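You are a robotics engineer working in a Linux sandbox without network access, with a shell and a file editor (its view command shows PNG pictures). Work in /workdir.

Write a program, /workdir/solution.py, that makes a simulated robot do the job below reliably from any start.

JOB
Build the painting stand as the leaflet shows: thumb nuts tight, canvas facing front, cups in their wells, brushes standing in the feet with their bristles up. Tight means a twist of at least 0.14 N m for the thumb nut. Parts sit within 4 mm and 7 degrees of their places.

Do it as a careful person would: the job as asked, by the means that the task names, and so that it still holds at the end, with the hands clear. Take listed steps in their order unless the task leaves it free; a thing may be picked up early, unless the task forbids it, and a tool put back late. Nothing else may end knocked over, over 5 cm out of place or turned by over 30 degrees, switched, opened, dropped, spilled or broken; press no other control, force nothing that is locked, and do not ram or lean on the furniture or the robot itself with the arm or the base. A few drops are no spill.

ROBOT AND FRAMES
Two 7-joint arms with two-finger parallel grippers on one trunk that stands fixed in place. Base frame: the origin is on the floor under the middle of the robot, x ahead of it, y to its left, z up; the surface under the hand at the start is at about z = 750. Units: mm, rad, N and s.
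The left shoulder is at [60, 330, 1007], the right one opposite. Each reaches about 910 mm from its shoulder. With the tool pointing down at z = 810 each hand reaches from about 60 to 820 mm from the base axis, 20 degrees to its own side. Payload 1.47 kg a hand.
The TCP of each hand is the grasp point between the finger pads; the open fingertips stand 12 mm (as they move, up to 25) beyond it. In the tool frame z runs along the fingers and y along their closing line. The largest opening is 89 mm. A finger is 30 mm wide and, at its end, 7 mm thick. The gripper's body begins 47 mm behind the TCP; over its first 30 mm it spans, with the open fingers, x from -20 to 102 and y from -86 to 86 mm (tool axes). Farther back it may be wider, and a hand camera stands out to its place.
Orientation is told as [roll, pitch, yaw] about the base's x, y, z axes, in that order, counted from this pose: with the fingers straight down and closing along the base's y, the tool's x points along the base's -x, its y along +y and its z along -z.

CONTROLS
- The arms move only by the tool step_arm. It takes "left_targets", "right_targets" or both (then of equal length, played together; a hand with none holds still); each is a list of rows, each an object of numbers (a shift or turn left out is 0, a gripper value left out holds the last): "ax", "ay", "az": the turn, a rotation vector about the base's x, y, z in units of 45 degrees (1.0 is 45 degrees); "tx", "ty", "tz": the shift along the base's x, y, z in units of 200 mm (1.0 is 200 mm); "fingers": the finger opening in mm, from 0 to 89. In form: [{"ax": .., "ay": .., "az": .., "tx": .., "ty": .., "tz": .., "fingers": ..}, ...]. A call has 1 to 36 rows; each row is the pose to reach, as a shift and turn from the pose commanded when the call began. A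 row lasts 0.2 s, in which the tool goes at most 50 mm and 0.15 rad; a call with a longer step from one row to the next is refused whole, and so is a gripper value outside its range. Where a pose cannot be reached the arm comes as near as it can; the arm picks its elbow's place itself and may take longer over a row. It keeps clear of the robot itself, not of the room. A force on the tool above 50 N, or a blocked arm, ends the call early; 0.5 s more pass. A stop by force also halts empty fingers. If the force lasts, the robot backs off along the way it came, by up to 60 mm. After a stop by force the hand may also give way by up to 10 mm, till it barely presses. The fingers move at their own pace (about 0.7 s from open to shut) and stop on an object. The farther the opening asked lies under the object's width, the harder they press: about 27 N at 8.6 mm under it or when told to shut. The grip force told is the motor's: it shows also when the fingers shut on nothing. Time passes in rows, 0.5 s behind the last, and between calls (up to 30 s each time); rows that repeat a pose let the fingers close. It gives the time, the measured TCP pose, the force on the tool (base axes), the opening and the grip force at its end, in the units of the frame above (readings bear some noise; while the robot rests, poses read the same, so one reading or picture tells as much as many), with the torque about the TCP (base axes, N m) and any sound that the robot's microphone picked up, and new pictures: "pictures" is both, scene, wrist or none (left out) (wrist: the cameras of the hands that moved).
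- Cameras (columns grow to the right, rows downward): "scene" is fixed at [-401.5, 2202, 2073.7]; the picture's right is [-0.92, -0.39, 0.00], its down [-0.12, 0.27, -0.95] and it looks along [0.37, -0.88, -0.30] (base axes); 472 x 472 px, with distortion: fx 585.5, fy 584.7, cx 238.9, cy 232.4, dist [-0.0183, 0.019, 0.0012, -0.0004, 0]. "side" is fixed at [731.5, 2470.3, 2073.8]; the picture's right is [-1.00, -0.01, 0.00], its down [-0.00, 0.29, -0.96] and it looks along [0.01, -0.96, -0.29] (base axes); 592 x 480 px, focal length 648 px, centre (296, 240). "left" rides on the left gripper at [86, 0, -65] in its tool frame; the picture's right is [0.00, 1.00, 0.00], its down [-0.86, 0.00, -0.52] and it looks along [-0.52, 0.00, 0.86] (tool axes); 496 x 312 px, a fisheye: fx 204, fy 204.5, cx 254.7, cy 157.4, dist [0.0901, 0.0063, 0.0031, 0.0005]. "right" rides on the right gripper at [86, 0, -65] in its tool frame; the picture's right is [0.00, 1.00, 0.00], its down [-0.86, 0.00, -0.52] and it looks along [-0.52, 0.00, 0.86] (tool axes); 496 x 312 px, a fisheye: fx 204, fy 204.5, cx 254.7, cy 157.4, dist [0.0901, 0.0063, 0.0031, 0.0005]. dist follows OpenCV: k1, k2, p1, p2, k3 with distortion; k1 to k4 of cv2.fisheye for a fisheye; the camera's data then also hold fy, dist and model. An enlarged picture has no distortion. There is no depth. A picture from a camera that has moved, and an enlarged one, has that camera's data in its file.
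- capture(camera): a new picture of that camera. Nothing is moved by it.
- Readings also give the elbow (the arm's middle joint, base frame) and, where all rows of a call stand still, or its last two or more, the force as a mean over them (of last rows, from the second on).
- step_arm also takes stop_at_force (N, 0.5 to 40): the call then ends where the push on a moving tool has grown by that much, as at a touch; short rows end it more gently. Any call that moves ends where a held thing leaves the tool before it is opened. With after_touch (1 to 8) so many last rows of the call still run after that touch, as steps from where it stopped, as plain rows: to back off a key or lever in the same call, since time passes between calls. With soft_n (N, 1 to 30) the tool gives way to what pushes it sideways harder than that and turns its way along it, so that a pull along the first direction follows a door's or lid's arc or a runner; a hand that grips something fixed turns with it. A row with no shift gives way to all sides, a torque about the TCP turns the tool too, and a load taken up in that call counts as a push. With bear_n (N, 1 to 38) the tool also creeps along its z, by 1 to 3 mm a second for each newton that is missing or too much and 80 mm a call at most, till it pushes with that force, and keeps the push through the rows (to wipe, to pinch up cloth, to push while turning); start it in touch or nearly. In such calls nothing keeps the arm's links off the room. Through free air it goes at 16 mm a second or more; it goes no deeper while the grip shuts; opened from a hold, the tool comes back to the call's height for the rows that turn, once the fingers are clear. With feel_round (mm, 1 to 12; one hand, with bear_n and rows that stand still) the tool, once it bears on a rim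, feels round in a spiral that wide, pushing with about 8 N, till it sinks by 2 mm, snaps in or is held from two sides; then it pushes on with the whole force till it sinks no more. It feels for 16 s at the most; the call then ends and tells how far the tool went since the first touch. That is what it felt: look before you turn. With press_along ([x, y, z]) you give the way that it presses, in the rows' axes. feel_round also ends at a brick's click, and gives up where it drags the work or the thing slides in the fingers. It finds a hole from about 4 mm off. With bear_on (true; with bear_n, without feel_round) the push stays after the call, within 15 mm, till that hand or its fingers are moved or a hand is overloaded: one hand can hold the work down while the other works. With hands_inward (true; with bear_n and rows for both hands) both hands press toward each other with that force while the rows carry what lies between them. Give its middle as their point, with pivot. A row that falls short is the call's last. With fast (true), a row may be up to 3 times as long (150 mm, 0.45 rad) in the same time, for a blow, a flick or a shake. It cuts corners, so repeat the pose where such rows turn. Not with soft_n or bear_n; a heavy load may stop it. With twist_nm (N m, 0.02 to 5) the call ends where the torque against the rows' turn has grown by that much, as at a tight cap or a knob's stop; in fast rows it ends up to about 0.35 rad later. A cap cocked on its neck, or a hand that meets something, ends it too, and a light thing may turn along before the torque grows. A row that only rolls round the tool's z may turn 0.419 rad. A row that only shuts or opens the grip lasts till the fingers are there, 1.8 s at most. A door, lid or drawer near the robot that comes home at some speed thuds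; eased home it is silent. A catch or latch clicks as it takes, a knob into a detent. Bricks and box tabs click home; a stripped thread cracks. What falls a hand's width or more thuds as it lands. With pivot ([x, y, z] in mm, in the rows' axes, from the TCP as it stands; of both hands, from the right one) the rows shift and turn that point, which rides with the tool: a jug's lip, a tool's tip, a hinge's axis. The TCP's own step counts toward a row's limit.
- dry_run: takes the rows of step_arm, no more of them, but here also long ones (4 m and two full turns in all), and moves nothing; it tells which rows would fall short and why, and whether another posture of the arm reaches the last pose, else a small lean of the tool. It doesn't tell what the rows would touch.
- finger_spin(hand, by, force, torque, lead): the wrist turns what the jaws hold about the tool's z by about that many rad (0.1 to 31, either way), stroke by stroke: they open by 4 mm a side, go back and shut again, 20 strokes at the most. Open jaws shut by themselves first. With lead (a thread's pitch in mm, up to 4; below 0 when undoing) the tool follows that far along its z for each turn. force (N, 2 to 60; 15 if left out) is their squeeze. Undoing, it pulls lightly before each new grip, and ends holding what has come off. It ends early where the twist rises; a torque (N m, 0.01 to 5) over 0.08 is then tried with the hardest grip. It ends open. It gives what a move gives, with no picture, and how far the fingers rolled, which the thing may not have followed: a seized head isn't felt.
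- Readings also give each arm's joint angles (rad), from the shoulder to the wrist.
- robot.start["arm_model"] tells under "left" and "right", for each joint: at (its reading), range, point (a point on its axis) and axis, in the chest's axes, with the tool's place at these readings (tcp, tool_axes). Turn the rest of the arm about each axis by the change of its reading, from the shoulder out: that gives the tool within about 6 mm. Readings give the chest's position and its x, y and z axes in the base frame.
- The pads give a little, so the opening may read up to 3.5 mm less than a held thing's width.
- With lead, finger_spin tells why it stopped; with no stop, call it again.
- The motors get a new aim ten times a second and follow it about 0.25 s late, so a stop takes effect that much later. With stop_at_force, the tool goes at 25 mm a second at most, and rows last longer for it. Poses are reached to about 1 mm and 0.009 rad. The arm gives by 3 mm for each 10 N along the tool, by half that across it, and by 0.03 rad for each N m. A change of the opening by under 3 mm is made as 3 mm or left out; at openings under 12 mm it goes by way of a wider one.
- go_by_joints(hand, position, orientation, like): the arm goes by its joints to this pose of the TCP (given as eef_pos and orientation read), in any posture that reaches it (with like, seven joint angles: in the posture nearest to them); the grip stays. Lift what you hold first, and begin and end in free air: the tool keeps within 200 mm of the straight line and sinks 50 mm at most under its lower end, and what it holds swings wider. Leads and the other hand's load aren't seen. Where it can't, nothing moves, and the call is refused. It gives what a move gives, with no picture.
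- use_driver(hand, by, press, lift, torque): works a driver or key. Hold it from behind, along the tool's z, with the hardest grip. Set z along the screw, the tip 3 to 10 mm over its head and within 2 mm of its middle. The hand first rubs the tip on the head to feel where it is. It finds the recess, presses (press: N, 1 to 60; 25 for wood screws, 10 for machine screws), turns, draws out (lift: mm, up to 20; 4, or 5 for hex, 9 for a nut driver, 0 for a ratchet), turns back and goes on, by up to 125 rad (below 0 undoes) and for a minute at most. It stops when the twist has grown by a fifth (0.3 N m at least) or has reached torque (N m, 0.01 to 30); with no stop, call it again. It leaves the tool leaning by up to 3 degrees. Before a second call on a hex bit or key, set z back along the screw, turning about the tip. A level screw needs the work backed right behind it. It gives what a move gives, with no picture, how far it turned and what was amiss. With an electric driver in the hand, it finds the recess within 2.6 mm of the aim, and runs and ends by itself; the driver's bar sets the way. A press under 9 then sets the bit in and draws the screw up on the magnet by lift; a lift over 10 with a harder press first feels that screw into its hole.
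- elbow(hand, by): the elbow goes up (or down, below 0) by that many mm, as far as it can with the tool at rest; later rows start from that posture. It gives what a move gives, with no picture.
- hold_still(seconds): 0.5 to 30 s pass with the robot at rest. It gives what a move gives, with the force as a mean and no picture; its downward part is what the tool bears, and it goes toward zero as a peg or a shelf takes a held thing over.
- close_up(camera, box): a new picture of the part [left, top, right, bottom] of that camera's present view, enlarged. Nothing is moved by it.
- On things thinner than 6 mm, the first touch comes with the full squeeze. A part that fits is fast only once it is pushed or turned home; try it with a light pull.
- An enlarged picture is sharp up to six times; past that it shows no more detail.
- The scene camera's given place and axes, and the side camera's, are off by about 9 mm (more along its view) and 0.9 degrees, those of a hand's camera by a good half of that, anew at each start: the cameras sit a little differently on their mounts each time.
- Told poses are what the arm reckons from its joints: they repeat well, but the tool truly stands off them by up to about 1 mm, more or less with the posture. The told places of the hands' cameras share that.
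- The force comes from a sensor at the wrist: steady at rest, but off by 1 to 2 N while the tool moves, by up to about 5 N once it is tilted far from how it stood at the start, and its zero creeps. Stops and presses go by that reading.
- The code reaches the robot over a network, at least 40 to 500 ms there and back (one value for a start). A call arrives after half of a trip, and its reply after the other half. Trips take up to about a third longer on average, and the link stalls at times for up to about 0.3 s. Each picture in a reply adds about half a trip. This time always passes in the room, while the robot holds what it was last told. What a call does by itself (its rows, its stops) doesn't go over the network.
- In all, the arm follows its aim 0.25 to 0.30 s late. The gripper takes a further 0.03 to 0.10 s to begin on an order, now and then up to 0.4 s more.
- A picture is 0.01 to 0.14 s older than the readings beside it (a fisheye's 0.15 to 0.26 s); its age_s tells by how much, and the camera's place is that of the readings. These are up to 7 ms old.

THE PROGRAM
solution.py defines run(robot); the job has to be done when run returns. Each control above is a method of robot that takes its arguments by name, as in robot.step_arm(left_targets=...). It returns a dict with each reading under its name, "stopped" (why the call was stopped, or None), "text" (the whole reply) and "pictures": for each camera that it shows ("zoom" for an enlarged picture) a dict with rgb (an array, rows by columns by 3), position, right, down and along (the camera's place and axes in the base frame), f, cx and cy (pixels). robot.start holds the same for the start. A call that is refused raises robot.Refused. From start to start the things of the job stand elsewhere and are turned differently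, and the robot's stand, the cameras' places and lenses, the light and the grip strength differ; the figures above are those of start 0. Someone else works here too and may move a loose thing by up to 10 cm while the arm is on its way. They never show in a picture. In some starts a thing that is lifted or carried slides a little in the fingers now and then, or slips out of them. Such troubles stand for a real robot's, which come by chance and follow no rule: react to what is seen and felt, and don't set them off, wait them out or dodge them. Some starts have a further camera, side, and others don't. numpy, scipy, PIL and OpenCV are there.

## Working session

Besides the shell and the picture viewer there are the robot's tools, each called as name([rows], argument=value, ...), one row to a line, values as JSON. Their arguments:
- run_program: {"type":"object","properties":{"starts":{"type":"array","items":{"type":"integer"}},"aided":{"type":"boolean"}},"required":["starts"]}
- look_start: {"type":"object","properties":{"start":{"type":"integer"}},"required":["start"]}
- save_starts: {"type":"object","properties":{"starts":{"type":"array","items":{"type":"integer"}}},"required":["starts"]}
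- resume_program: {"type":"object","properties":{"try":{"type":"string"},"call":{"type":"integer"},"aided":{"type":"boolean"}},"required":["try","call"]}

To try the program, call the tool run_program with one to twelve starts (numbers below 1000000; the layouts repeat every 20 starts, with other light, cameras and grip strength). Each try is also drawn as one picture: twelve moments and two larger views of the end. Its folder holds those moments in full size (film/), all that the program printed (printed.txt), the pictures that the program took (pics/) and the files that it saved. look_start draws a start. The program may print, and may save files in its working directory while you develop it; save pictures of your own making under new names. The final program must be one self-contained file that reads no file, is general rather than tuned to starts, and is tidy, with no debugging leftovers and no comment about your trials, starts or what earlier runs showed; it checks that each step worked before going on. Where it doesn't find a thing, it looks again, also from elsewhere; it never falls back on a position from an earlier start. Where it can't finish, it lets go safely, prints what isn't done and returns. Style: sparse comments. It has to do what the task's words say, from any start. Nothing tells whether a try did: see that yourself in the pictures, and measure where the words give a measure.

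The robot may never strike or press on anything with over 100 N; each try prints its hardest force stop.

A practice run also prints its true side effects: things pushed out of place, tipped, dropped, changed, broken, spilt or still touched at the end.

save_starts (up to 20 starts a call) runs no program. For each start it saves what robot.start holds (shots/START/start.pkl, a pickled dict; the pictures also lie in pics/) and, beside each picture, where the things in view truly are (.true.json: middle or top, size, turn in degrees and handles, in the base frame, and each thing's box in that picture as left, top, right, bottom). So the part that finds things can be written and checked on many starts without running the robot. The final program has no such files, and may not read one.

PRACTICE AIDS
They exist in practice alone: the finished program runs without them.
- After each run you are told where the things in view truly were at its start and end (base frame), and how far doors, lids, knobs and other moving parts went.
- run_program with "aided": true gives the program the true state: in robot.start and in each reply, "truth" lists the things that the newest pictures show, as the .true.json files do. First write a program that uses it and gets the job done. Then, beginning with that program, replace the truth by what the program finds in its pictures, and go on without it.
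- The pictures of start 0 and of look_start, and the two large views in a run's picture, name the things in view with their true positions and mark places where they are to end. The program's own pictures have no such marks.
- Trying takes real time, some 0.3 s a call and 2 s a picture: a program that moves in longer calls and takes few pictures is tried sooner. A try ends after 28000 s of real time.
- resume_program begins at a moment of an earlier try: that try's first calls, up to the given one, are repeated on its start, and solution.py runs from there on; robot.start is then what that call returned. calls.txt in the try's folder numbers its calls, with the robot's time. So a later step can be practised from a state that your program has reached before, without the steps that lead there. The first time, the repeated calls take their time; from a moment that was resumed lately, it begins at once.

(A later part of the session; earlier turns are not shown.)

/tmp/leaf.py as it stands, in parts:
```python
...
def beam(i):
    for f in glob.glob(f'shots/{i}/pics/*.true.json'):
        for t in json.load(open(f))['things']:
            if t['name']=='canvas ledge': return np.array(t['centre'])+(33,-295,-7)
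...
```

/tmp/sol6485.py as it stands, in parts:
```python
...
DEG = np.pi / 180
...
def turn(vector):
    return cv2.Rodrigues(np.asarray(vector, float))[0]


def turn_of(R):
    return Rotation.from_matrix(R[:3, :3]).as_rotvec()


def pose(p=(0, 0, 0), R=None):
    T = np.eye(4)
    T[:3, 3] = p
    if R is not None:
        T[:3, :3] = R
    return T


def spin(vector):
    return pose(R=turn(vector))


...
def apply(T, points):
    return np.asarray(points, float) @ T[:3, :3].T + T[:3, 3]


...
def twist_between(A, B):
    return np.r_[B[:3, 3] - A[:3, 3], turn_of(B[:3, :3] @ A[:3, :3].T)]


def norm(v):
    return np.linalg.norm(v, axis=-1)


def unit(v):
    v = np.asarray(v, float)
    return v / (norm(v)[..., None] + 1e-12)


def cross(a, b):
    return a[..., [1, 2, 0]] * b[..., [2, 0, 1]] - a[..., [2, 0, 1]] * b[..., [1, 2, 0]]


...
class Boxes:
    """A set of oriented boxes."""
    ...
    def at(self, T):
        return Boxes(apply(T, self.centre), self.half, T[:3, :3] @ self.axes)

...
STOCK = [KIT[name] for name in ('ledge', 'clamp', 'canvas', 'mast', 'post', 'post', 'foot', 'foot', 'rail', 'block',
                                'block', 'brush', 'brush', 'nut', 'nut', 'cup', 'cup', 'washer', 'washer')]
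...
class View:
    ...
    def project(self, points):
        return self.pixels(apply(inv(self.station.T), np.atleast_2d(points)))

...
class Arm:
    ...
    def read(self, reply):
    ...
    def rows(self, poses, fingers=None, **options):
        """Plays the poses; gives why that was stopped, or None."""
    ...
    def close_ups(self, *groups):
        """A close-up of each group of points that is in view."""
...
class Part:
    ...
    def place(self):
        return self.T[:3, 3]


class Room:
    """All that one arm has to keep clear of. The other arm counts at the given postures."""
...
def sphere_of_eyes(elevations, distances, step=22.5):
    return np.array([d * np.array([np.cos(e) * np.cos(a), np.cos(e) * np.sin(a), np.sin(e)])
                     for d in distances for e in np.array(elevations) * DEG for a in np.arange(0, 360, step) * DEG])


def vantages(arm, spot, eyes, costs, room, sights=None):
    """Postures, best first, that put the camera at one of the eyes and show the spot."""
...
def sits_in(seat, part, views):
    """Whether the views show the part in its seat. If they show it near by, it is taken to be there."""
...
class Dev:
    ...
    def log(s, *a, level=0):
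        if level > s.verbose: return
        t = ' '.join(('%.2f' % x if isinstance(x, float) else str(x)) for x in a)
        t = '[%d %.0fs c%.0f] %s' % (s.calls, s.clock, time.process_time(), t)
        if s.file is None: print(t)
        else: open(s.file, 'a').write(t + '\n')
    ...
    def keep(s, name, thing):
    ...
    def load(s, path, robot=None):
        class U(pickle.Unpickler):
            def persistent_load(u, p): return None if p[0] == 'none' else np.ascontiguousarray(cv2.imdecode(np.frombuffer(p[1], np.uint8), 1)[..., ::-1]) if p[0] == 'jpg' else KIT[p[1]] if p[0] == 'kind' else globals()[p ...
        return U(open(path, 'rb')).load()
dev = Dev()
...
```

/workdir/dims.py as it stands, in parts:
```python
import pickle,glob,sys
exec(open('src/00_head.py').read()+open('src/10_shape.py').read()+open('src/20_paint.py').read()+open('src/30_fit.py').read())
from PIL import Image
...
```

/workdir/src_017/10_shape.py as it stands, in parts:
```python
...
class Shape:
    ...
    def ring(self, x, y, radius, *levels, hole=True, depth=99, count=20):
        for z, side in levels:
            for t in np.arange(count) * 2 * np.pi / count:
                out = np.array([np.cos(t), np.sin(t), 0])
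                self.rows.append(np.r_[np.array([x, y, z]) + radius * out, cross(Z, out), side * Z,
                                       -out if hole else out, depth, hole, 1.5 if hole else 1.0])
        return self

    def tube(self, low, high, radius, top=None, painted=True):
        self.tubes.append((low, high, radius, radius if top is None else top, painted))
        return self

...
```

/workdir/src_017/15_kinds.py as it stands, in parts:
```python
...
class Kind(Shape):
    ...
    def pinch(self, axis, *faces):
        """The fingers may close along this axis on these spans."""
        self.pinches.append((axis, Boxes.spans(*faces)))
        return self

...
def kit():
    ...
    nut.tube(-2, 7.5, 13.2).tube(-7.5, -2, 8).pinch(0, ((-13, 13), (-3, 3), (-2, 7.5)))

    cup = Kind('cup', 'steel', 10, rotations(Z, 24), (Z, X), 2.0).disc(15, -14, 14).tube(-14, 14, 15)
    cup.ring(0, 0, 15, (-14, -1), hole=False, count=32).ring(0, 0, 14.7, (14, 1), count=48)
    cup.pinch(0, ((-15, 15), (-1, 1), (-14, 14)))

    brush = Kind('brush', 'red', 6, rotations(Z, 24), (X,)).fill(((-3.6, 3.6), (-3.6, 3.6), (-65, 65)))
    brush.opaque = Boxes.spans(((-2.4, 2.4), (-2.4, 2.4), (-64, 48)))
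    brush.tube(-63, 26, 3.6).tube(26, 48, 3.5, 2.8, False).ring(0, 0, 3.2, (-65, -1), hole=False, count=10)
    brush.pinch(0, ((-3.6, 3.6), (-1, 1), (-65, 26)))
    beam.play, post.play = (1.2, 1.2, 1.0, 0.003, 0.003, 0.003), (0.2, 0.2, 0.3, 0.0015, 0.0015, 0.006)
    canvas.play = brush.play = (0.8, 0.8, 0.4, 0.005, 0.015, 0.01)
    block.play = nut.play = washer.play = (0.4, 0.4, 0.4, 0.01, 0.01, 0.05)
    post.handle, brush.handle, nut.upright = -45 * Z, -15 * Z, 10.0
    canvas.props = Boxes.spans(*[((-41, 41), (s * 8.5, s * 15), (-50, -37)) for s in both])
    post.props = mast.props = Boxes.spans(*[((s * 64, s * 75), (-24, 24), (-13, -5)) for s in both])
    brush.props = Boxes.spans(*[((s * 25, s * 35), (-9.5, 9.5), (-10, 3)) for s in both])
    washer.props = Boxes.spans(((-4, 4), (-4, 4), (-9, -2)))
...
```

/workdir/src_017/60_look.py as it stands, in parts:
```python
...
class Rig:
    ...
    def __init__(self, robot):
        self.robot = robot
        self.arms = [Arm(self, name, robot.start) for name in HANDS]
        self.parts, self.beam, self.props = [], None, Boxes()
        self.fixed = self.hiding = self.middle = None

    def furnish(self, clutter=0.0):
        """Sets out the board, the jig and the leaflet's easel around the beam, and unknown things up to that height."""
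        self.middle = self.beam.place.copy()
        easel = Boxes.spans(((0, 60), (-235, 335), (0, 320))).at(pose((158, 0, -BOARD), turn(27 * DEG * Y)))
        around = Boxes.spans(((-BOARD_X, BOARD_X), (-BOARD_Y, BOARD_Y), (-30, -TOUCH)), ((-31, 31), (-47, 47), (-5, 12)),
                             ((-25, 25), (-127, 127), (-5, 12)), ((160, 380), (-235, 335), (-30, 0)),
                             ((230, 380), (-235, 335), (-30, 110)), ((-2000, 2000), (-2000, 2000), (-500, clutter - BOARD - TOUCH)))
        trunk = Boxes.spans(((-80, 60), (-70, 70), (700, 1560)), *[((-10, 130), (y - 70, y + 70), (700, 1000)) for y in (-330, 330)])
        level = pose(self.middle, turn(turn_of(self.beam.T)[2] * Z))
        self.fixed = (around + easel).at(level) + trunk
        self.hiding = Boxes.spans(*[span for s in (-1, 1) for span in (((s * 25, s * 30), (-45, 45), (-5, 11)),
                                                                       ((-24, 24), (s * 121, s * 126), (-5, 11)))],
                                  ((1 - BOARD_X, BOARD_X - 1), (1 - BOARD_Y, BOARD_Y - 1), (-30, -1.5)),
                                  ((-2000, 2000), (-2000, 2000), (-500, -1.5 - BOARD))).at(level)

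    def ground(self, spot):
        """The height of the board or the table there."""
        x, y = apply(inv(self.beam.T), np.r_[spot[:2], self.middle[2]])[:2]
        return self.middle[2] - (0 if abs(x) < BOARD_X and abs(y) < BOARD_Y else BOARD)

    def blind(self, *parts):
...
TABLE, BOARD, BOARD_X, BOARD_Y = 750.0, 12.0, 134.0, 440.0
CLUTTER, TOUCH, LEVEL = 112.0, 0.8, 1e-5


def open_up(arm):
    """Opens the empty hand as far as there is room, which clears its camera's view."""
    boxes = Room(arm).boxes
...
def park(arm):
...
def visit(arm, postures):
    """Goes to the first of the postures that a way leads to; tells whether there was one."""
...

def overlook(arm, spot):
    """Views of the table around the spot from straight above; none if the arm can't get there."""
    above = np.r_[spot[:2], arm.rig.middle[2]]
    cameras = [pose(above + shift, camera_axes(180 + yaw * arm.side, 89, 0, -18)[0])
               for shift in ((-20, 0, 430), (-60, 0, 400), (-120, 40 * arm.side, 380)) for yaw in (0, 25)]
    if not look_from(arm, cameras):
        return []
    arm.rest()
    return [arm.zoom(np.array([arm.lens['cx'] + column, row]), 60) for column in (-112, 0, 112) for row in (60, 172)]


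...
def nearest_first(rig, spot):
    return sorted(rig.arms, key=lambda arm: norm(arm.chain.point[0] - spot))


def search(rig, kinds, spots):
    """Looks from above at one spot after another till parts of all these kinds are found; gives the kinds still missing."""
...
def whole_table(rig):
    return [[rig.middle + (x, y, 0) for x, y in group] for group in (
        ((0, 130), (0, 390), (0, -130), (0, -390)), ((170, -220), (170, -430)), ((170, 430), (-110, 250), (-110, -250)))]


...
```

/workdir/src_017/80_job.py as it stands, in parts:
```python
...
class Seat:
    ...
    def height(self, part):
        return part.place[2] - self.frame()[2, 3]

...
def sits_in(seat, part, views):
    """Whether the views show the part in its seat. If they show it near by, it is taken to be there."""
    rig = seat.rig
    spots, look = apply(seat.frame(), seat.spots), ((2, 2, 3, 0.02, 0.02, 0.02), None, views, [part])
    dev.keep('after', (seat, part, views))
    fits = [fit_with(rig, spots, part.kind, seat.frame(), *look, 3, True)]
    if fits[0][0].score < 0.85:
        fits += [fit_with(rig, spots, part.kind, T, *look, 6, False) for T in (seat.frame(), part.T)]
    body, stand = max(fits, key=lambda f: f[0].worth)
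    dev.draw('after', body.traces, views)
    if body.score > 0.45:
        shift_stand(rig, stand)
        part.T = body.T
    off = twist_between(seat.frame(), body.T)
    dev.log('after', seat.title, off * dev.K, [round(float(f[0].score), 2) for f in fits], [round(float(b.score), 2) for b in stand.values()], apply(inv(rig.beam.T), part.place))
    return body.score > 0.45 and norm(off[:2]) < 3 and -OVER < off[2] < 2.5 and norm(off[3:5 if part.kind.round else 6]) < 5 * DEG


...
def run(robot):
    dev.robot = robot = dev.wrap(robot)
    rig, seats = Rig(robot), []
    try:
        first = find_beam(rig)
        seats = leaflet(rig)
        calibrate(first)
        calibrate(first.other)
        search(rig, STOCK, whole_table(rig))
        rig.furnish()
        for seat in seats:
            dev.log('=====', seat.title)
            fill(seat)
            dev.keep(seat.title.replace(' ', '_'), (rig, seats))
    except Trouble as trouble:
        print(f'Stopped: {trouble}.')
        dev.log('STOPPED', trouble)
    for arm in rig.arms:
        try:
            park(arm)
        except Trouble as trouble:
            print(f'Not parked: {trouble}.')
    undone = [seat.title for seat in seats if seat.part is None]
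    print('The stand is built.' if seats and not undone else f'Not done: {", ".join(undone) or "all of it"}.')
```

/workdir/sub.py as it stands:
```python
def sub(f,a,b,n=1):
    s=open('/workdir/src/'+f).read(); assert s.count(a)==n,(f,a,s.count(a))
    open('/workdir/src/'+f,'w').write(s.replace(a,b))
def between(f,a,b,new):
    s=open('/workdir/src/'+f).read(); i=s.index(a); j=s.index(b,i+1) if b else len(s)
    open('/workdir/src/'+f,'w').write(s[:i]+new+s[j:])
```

View /workdir/v/a.png

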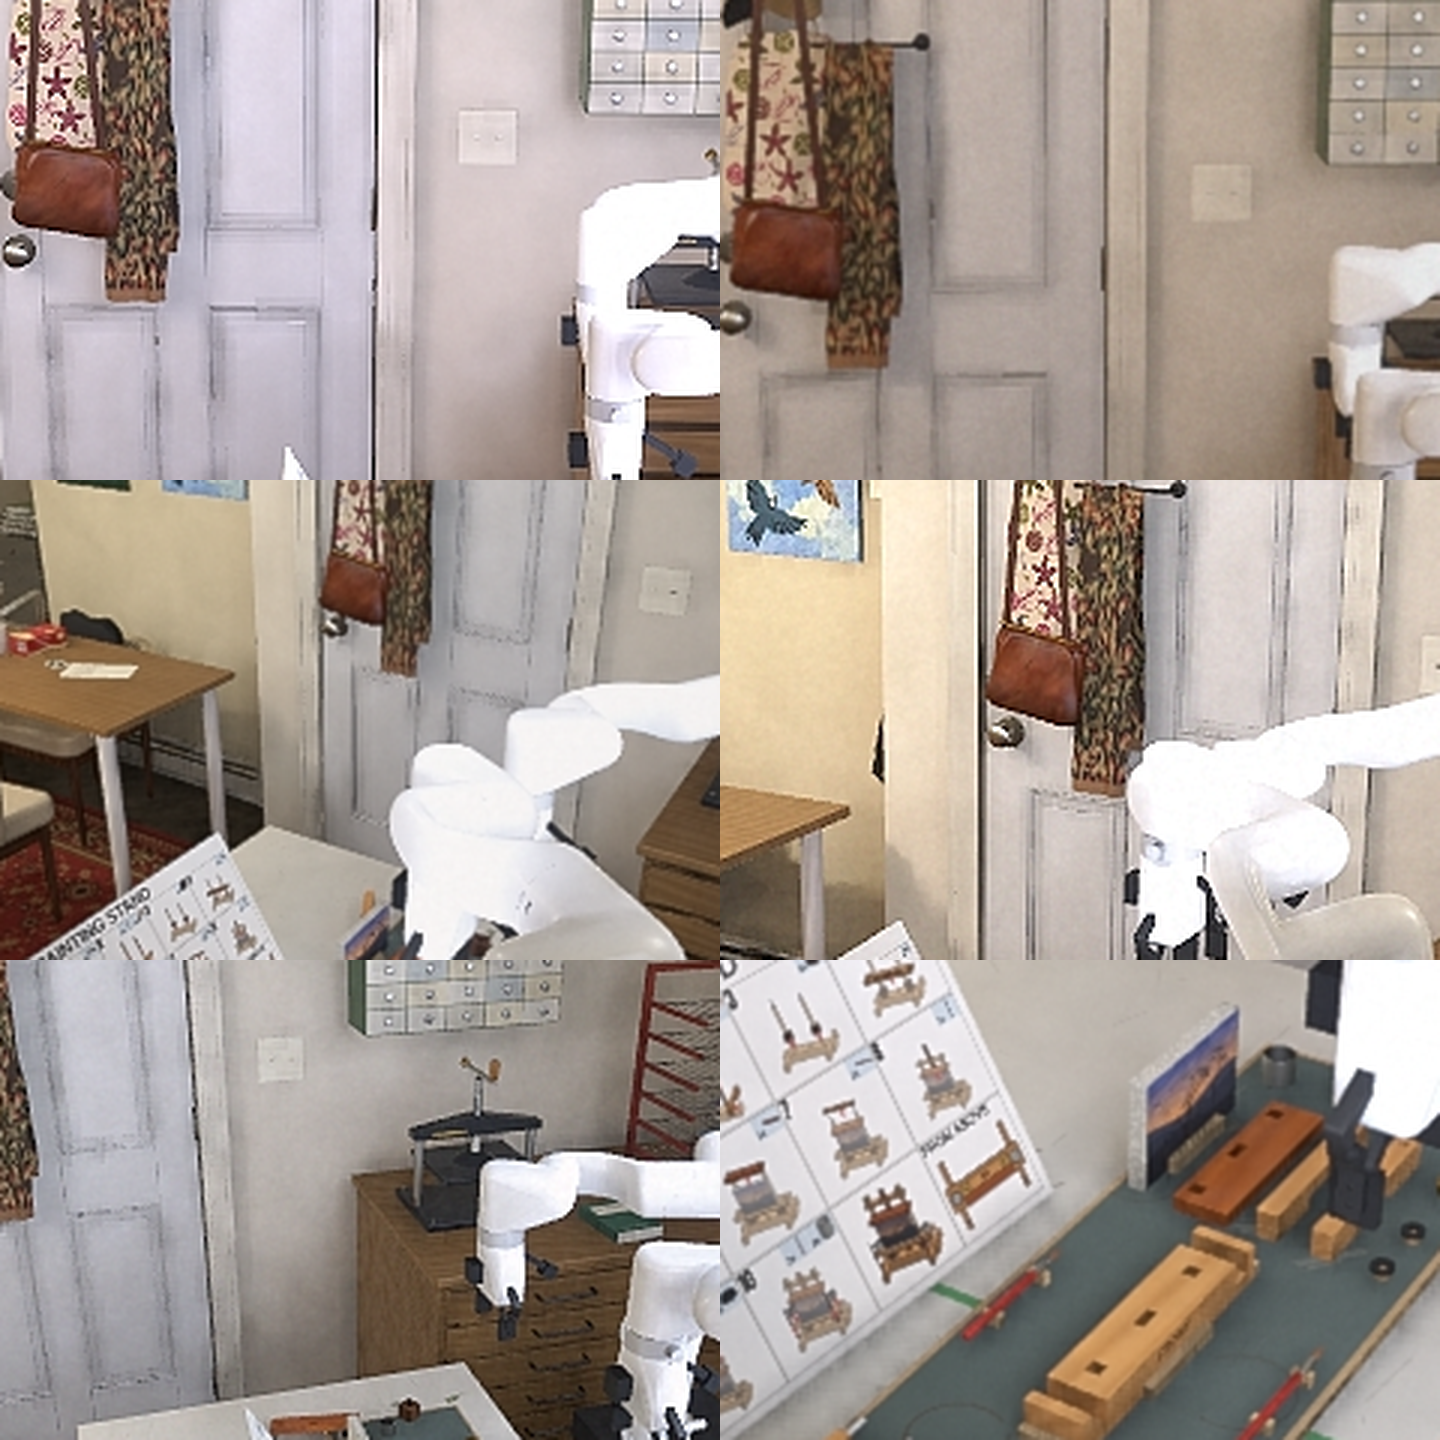

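```bash
cd /workdir; cat sub.py; python3 - <<'EOF'
from sub import *
sub('src/10_shape.py','''    def tube(self, low, high,''','''    def band(self, z, radius):
        """The line round a rod at which its paint ends."""
        for t in np.arange(0, 360, 15) * DEG:
            out = np.array([np.cos(t), np.sin(t), 0])
            self.rows.append(np.r_[radius * out + z * Z, cross(Z, out), out, 5 * Z, 99, True, 1.0])
        return self

    def tube(self, low, high,''')
sub('src/15_kinds.py','''    brush.tube(-63, 26, 3.6).tube(26, 48, 3.5, 2.8, False).ring(0, 0, 3.2, (-65, -1), hole=False, count=10)
    brush.pinch(0, ((-3.6, 3.6), (-1, 1), (-65, 26)))''','''    brush.tube(-63, 24.7, 3.5).band(24.7, 3.5).tube(24.7, 46.7, 3.5, 2.8, False).tube(54, 63, 2.6, 0.5, False)
    brush.ring(0, 0, 3.2, (-65, -1), hole=False, count=10).pinch(0, ((-3.6, 3.6), (-1, 1), (-65, 26)))''')
EOF
cat > t_p.py <<'EOF'
exec(open('/workdir/off.py').read())
for st in (1,2,7,13,14,15,19):
    for f in sorted(glob.glob(f'runs/017_start{st}/k*_after.pkl'))[-5:]:
        seat,part,views=dev.load(f)
        if part.kind.name!='brush': continue
        print(st,f[-14:-9],end=' ');print(sits_in(seat,part,views))
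EOF
python3 t_p.py | cut -c1-150
```

```text
def sub(f,a,b,n=1):
    s=open('/workdir/src/'+f).read(); assert s.count(a)==n,(f,a,s.count(a))
    open('/workdir/src/'+f,'w').write(s.replace(a,b))
def between(f,a,b,new):
    s=open('/workdir/src/'+f).read(); i=s.index(a); j=s.index(b,i+1) if b else len(s)
    open('/workdir/src/'+f,'w').write(s[:i]+new+s[j:])
1 1066_ [0 0s c1] after left brush [-0.31 -0.07  2.87  1.14  0.94 -0.35] [0.91] [0.64, 0.73, 0.0, 0.93, 0.8, 0.0] [-64.56  99.95  72.59]
False
1 1077_ [0 0s c2] after left brush [-0.58 -0.68  1.42  6.82  1.73  0.02] [0.85, 0.85, 0.86] [0.92, 0.88, 0.0, 0.96, 0.46, 0.0] [-65.03  99.36  71.04]
True
1 1129_ [0 0s c3] after right brush [-0.16 -0.08  5.21 -3.63  4.13  0.07] [0.65, 0.67, 0.67] [0.81, 0.9, 0.36, 0.89, 0.86, 0.0] [-64.48 -99.81  74.77]
False
1 1138_ [0 0s c3] after right brush [ 0.02 -0.75  1.3  -9.07 -0.9  -0.81] [0.72, 0.73, 0.73] [0.72, 0.82, 0.0, 0.87, 0.0, 0.0] [ -63.69 -100.49   71.2
True
2 1018_ [0 0s c4] after right brush [ 0.44 -0.    5.91  1.46 -0.09 -0.  ] [0.72, 0.73, 0.7] [0.82, 0.89, 0.61, 0.84, 0.8, 0.0] [ -63.59 -100.57   75.5
False
2 1026_ [0 0s c5] after right brush [ 0.41  1.47  4.51  5.    1.69 -0.04] [0.93] [0.65, 0.85, 0.51, 0.89, 0.0, 0.0] [-63.1  -99.15  74.47]
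False
2 1040_ [0 0s c5] after right brush [ 0.38 -0.02  4.39 12.09  1.04 -0.3 ] [0.83, 0.85, 0.79] [0.78, 0.83, 0.43, 0.94, 0.0, 0.0] [ -63.25 -100.63   74.
False
2 1092_ [0 0s c6] after right brush [ 0.48  0.19  4.48 -0.73 -1.02 -0.01] [0.64, 0.65, 0.65] [0.81, 0.91, 0.35, 0.9, 0.89, 0.0] [-63.66 -99.42  74.14]
False
2 1104_ [0 0s c7] after right brush [ 0.38  0.06  2.06  0.19 -0.03 -0.29] [0.8, 0.8, 0.82] [0.64, 0.89, 0.19, 0.84, 0.59, 0.0] [-63.64 -99.78  71.79]
True
7 1046_ [0 0s c8] after right brush [ 0.41 -0.38  5.37  1.75  2.86  0.01] [0.76, 0.76, 0.75] [0.8, 0.93, 0.76, 0.89, 0.92, 0.0] [ -63.74 -100.21   75.
False
7 1059_ [0 0s c9] after right brush [ 0.2  -0.25  2.16 -0.06 -1.62 -0.48] [0.77, 0.77, 0.78] [0.79, 0.88, 0.41, 0.93, 0.43, 0.0] [ -63.85 -100.29   71
True
7 1073_ [0 0s c9] after right brush [  0.3   -0.53   3.08   0.09  -0.09 -17.19] [0.65, 0.66, 0.73] [0.81, 0.88, 0.0, 0.93, 0.0, 0.0] [ -63.46 -100.56 
False
7 1122_ [0 0s c11] after right brush [ -2.83   0.93   4.42 -12.67 -47.92   7.19] [0.58, 0.71, 0.71] [0.74, 0.94, 0.74, 0.89, 0.82, 0.0] [-66.79 -99.01
False
7 1132_ [0 0s c11] after right brush [ -2.81   0.44   1.82  -2.85 -50.09   1.  ] [0.28, 0.6, 0.48] [0.73, 0.89, 0.0, 0.91, 0.0, 0.0] [-66.41 -99.64  7
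True
13 1090_ [0 0s c11] after right brush [ 0.53  1.66  4.06  6.45  1.81 -0.03] [0.9] [0.87, 0.74, 0.46, 0.0, 0.91, 0.0] [-63.37 -98.76  74.18]
False
13 1145_ [0 0s c12] after right brush [ 0.06 -0.23  5.   -1.71  0.74 -3.17] [0.67, 0.67, 0.72] [0.78, 0.95, 0.75, 0.81, 0.92, 0.0] [-63.91 -99.95  74.
False
13 1154_ [0 0s c13] after right brush [0.09 2.38 4.69 5.55 1.7  0.08] [0.9] [0.81, 0.75, 0.56, 0.0, 0.92, 0.0] [-63.8  -97.67  74.98]
False
13 1211_ [0 0s c14] after right brush [ 0.19  0.3   5.36 -3.53  3.12  0.07] [0.79, 0.78, 0.78] [0.81, 0.93, 0.79, 0.92, 0.93, 0.0] [-64.21 -98.84  75.
False
13 1221_ [0 0s c14] after right brush [-0.09  1.15  2.46 -2.61  2.97 -0.12] [0.75, 0.77, 0.74] [0.41, 0.72, 0.0, 0.0, 0.94, 0.0] [-64.15 -98.39  72.47
True
14 1143_ [0 0s c16] after right brush [-0.3  -0.11  5.61 -0.62  1.13  0.  ] [0.81, 0.8, 0.8] [0.83, 0.91, 0.41, 0.91, 0.94, 0.0] [ -64.7  -100.6    75
False
14 1152_ [0 0s c16] after right brush [-0.3  -0.44  2.67 -2.08  0.3  -1.36] [0.63, 0.64, 0.62] [0.78, 0.83, 0.0, 0.94, 0.0, 0.0] [ -64.36 -100.77   72
False
14 1207_ [0 0s c17] after right brush [ 2.6   0.67  5.65 -9.72 42.86 -0.86] [0.51, 0.72, 0.73] [0.8, 0.93, 0.79, 0.89, 0.81, 0.0] [-62.06 -99.11  75.4
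False
14 1218_ [0 0s c18] after right brush [ 2.3   0.57  1.65 -9.28 37.93 -0.06] [0.78, 0.79, 0.79] [0.71, 0.85, 0.27, 0.92, 0.62, 0.0] [-62.37 -99.22  71.
True
14 1232_ [0 0s c19] after right brush [  2.18   0.37   1.11 -11.54  38.25  -0.3 ] [0.29, 0.77, 0.74] [0.54, 0.88, 0.4, 0.92, 0.0, 0.0] [-61.87 -99.43 
True
15 1175_ [0 0s c20] after right brush [ 0.79  0.3   5.43 -0.87  5.63  0.07] [0.75, 0.75, 0.76] [0.83, 0.93, 0.86, 0.9, 0.87, 0.0] [-63.09 -98.96  75.1
False
15 1184_ [0 0s c20] after right brush [0.8  1.69 3.1  6.23 5.26 0.32] [0.92] [0.68, 0.76, 0.55, 0.86, 0.0, 0.0] [-62.97 -97.76  73.33]
False
15 1198_ [0 0s c20] after right brush [ 0.75  0.37  2.98  0.69  5.53 -0.1 ] [0.86] [0.86, 0.86, 0.47, 0.9, 0.0, 0.0] [-62.93 -98.9   73.15]
False
15 1235_ [0 0s c22] after right brush [ 0.36  0.05  5.89 -1.11  2.15 -0.01] [0.84, 0.84, 0.79] [0.87, 0.98, 0.83, 0.89, 0.92, 0.0] [-63.76 -99.4   75.
False
15 1245_ [0 0s c22] after right brush [ 0.23  1.2   3.15 -0.01  1.98  0.67] [0.91] [0.83, 0.73, 0.54, 0.89, 0.0, 0.0] [-63.66 -98.44  73.29]
False
19 1002_ [0 0s c22] after left brush [ 1.15  0.15  2.52  1.43 14.78 -0.37] [0.95] [0.83, 0.78, 0.0, 0.93, 0.84, 0.0] [-62.71  99.45  72.32]
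False
19 1058_ [0 0s c24] after right brush [ 0.2   0.49  4.92 -8.25  2.5   0.02] [0.78, 0.78, 0.78] [0.75, 0.91, 0.22, 0.88, 0.92, 0.0] [-63.92 -99.47  74.
False
19 1071_ [0 0s c24] after right brush [  0.23   0.62   2.67 -10.59   3.65   0.36] [0.76, 0.77, 0.8] [0.87, 0.91, 0.0, 0.95, 0.7, 0.0] [-64.15 -99.26  
FalseTraceback (most recent call last):
  File "<stdin>", line 2, in <module>
  File "/workdir/sub.py", line 2, in sub
    s=open('/workdir/src/'+f).read(); assert s.count(a)==n,(f,a,s.count(a))
      ~~~~^^^^^^^^^^^^^^^^^^^
FileNotFoundError: [Errno 2] No such file or directory: '/workdir/src/src/10_shape.py'
```

```bash
cd /workdir; python3 - <<'EOF'
from sub import *
sub('10_shape.py','''    def tube(self, low, high,''','''    def band(self, z, radius):
        """The line round a rod at which its paint ends."""
        for t in np.arange(0, 360, 15) * DEG:
            out = np.array([np.cos(t), np.sin(t), 0])
            self.rows.append(np.r_[radius * out + z * Z, cross(Z, out), out, 5 * Z, 99, True, 1.0])
        return self

    def tube(self, low, high,''')
sub('15_kinds.py','''    brush.tube(-63, 26, 3.6).tube(26, 48, 3.5, 2.8, False).ring(0, 0, 3.2, (-65, -1), hole=False, count=10)
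    brush.pinch(0, ((-3.6, 3.6), (-1, 1), (-65, 26)))''','''    brush.tube(-63, 24.7, 3.5).band(24.7, 3.5).tube(24.7, 46.7, 3.5, 2.8, False).tube(54, 63, 2.6, 0.5, False)
    brush.ring(0, 0, 3.2, (-65, -1), hole=False, count=10).pinch(0, ((-3.6, 3.6), (-1, 1), (-65, 26)))''')
EOF
python3 t_p.py | grep after | sed 's/\] \[[0-9., ]*\] \[ *-.*/]/' | cut -c1-130
```

```text
1 1066_ [0 0s c1] after left brush [-0.34 -0.34  0.56  5.11  0.67 -0.3 ] [0.94]
1 1077_ [0 0s c1] after left brush [-0.5  -0.64  0.33  6.56  2.41  0.85] [0.94]
1 1129_ [0 0s c2] after right brush [-0.15 -0.02  0.39 -1.25  2.23 -0.  ] [0.87]
1 1138_ [0 0s c2] after right brush [-0.44  0.09  0.63 15.85  7.6  -0.12] [0.85]
2 1018_ [0 0s c2] after right brush [ 0.43  0.03  0.44  1.75 -0.5  -0.02] [0.89]
2 1026_ [0 0s c3] after right brush [ 0.37  0.32  0.64 29.69  1.43  0.9 ] [0.9]
2 1040_ [0 0s c3] after right brush [ 0.39 -0.15  0.87 18.06 -0.7   1.26] [0.88]
2 1092_ [0 0s c3] after right brush [ 0.38  0.12  0.84  2.13 -1.09  0.03] [0.96]
2 1104_ [0 0s c4] after right brush [0.39 0.13 0.23 0.16 0.61 1.56] [0.87]
7 1046_ [0 0s c4] after right brush [ 0.4  -0.37  0.34  1.58  2.14 -0.  ] [0.91]
7 1059_ [0 0s c4] after right brush [ 0.22 -0.24  0.44 -0.59 -0.53 -0.79] [0.88]
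7 1073_ [0 0s c4] after right brush [ 0.23 -0.2   0.69 18.87  5.57 -1.97] [0.9]
7 1122_ [0 0s c6] after right brush [ -2.72   0.89   0.5  -13.03 -49.82   7.14] [0.72, 0.91, 0.91]
7 1132_ [0 0s c6] after right brush [ -2.93   0.83   0.71   4.68 -46.34  -3.19] [0.27, 0.78, 0.79]
13 1090_ [0 0s c6] after right brush [ 0.39 -1.43  1.49 -6.84  0.62  4.35] [0.93]
13 1145_ [0 0s c7] after right brush [ 0.06 -0.2   0.26 -2.46  1.41 -0.03] [0.91]
13 1154_ [0 0s c7] after right brush [-0.11  0.16  0.38  7.63 -1.87  4.15] [0.88]
13 1211_ [0 0s c8] after right brush [ 0.2   0.28  0.29 -1.82  2.47  0.03] [0.91]
13 1221_ [0 0s c8] after right brush [ 0.02  0.44  0.89 14.97  5.03 -0.  ] [0.88]
14 1143_ [0 0s c8] after right brush [-0.31 -0.11  0.36 -0.98  0.67 -0.17] [0.93]
14 1152_ [0 0s c9] after right brush [-0.48 -0.08  0.55 16.75  8.51 -3.65] [0.89]
14 1207_ [0 0s c10] after right brush [ 2.38  0.63  0.34 -9.68 42.06 -0.08] [0.53, 0.95, 0.95]
14 1218_ [0 0s c10] after right brush [ 2.21  0.58  0.33 -8.26 38.64  0.  ] [0.75, 0.91, 0.91]
14 1232_ [0 0s c11] after right brush [ 2.16  0.48  0.29 -0.87 41.4  10.6 ] [0.25, 0.88, 0.89]
15 1175_ [0 0s c11] after right brush [ 0.76  0.27  0.4  -0.02  5.02 -0.04] [0.91]
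15 1184_ [0 0s c12] after right brush [ 0.75  0.8   0.53 25.58  5.32 -0.26] [0.94]
15 1198_ [0 0s c12] after right brush [ 0.77  0.67  0.24 11.14  4.93 -2.57] [0.89]
15 1235_ [0 0s c12] after right brush [ 0.36  0.04  0.26 -1.48  2.57 -0.05] [0.97]
15 1245_ [0 0s c12] after right brush [ 0.2   0.42  0.56 26.76  1.29  1.99] [0.93]
19 1002_ [0 0s c13] after left brush [ 1.1   0.23  0.33  1.77 14.    0.66] [0.94]
19 1058_ [0 0s c13] after right brush [ 0.21  0.42  0.24 -7.52  3.32 -0.15] [0.93]
19 1071_ [0 0s c14] after right brush [  0.16   0.6    0.11 -10.44   2.47  -0.15] [0.92]
```

```bash
cd /workdir; python3 - <<'EOF'
from sub import *
sub('80_job.py','norm(off[:2]) < 3 and','norm(off[:2]) < 3.6 and')
between('60_look.py','        self.parts, self.beam, self.props','    def ground(','''        self.parts, self.beam, self.props = [], None, Boxes()
        self.fixed = self.hiding = self.level = self.middle = self.sheet = None

    def furnish(self, clutter=0.0):
        """Sets out the board, the jig and the leaflet around the beam, and unknown things up to that height.
        Till the leaflet is found, a wide berth behind the board is left for it."""
        self.middle = self.beam.place.copy()
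        self.level = pose(self.middle, turn(turn_of(self.beam.T)[2] * Z))
        sheet, wide = (self.level @ pose((158, 50, -BOARD)), 285) if self.sheet is None else (self.sheet, 214)
        easel = (Boxes.spans(((-2, 30), (-wide, wide), (0, 308))).at(SHEET_LEAN)
                 + Boxes.spans(((2, 210), (-wide, wide), (0, 6)), ((70, 210), (-wide, wide), (0, 110))))
        around = Boxes.spans(((-BOARD_X, BOARD_X), (-BOARD_Y, BOARD_Y), (-30, -TOUCH)), ((-31, 31), (-47, 47), (-5, 12)),
                             ((-25, 25), (-127, 127), (-5, 12)), ((-2000, 2000), (-2000, 2000), (-500, clutter - BOARD - TOUCH)))
        trunk = Boxes.spans(((-80, 60), (-70, 70), (700, 1560)), *[((-10, 130), (y - 70, y + 70), (700, 1000)) for y in (-330, 330)])
        self.fixed = around.at(self.level) + easel.at(sheet) + trunk
        self.hiding = Boxes.spans(*[span for s in (-1, 1) for span in (((s * 25, s * 30), (-45, 45), (-5, 11)),
                                                                       ((-24, 24), (s * 121, s * 126), (-5, 11)))],
                                  ((1 - BOARD_X, BOARD_X - 1), (1 - BOARD_Y, BOARD_Y - 1), (-30, -1.5)),
                                  ((-2000, 2000), (-2000, 2000), (-500, -1.5 - BOARD))).at(self.level)
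        if self.sheet is not None:
            self.hiding += Boxes.spans(((3, 5), (-208, 208), (8, 298))).at(self.sheet @ SHEET_LEAN)

''')
sub('60_look.py','''CLUTTER, TOUCH, LEVEL = 112.0, 0.8, 1e-5
''','''CLUTTER, TOUCH, LEVEL = 112.0, 0.8, 1e-5
SHEET_LEAN = spin(28 * DEG * Y)
GRID = np.array([(0, 100.4 * k, z) for k in range(-2, 3) for z in range(16, 277, 8)]
                + [(0, y, 13 + 88 * k) for k in range(4) for y in range(-196, 200, 8)])
''')
sub('60_look.py','''def overlook(arm, spot):''','''def place_of_sheet(views, near):
    """The pose of the leaflet's foot at which its printed grid meets the most dark lines, and the share that does."""
    lines = []
    for view in views:
        grey = cv2.GaussianBlur(view.rgb.min(2).astype(np.float32), (0, 0), 0.8)
        paper = cv2.morphologyEx(grey, cv2.MORPH_CLOSE, np.ones((7, 7)))
        lines.append(np.clip(((paper - grey) / (paper + 30) - 0.03) / 0.06, 0, 1).astype(np.float32))
    for spans, slack in (((45, 130, 0.2), 7), ((9, 9, 0.03), 3)):
        steps = [np.arange(-span, span + 1e-6, slack * size) for span, size in zip(spans, (0.5, 0.5, 0.003))]
        poses = np.array([near @ pose((x, y, 0), turn(yaw * Z)) for x, y, yaw in itertools.product(*steps)])
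        wide = [cv2.blur(cv2.dilate(line, np.ones((slack, slack))), (3, 3)) for line in lines]
        shares = []
        for some in np.array_split(poses @ SHEET_LEAN, len(poses) // 300 + 1):
            points = (GRID @ some[:, :3, :3].transpose(0, 2, 1) + some[:, None, :3, 3]).reshape(-1, 3)
            met = [cv2.remap(line, view.project(points).reshape(len(some), -1, 2).astype(np.float32), None, cv2.INTER_LINEAR)
                   for view, line in zip(views, wide)]
            shares += list(np.max(met, 0).mean(1))
        near = poses[np.argmax(shares)]
    return near, max(shares)


def find_leaflet(rig):
    """Finds where the leaflet stands behind the board."""
    near = rig.level @ pose((175, 50, -BOARD))
    grid = apply(near @ SHEET_LEAN, GRID)
    spot, views = grid.mean(0), []
    eyes = spot + sphere_of_eyes((25, 40), (380,))
    for arm in nearest_first(rig, spot):
        park(arm.other)
        if visit(arm, vantages(arm, spot, eyes, 4 * unit(eyes - spot)[:, 0], Room(arm), grid[::9])):
            views += arm.close_ups(*[around(spot + y * Y, 140) for y in (-140, 0, 140)])
            dev.keep('leaflet', (rig, views))
            sheet, share = place_of_sheet(views, near)
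            dev.log('leaflet', twist_between(near, sheet) * dev.K, share)
            if share > 0.55:
                rig.sheet = sheet
                return


def overlook(arm, spot):''')
sub('80_job.py','''        search(rig, STOCK, whole_table(rig))
''','''        find_leaflet(rig)
        search(rig, STOCK, whole_table(rig))
''')
EOF
cat > t_p.py <<'EOF'
exec(open('/workdir/off.py').read())
for st in (1,2,4,5,7,12,13,14,15,16,17,19):
    f=sorted(glob.glob(f'runs/017_start{st}/k*_survey.pkl'))[0]
    rig,sights=dev.load(f);rig.sheet=None;rig.furnish()
    near = rig.level @ pose((175, 50, -BOARD))
    t=time.process_time()
    T,s=place_of_sheet([v for v in sights[0][3:]+sights[2][3:]],near)
    print(st,twist_between(near,T)*K,round(s,2),round(time.process_time()-t,1),rig.middle.round())
EOF
python3 t_p.py
```

```text
1 [  0.47 -54.5    0.     0.     0.    16.  ] 0.55 3.8 [524. -31. 761.]
2 [12.45  1.03  0.    0.    0.   28.  ] 0.41 3.2 [575.  20. 762.]
4 [  2.22 -51.01   0.     0.     0.    -5.  ] 0.56 3.2 [473. -79. 762.]
5 [ 12.51 -18.1    0.     0.     0.   -68.  ] 0.56 3.3 [524. -80. 762.]
7 [  5.55 -12.47   0.     0.     0.    16.  ] 0.53 3.5 [474. -29. 762.]
12 [  0.43 -37.     0.     0.     0.    -5.  ] 0.55 3.3 [526. -30. 761.]
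13 [ 2.71 59.51  0.    0.    0.   -5.  ] 0.52 3.1 [525.  19. 762.]
14 [ -1.49 -30.46   0.     0.     0.    19.  ] 0.57 3.2 [525. -30. 762.]
15 [  5.91 -42.53   0.     0.     0.     7.  ] 0.58 3.2 [524.  70. 762.]
16 [12.66 15.57  0.    0.    0.   79.  ] 0.23 3.1 [625. -30. 762.]
17 [  7.51 -42.5    0.     0.     0.   -56.  ] 0.6 3.1 [525. -80. 762.]
19 [  6.16 -54.5    0.     0.     0.    16.  ] 0.58 3.5 [476. -81. 762.]
```

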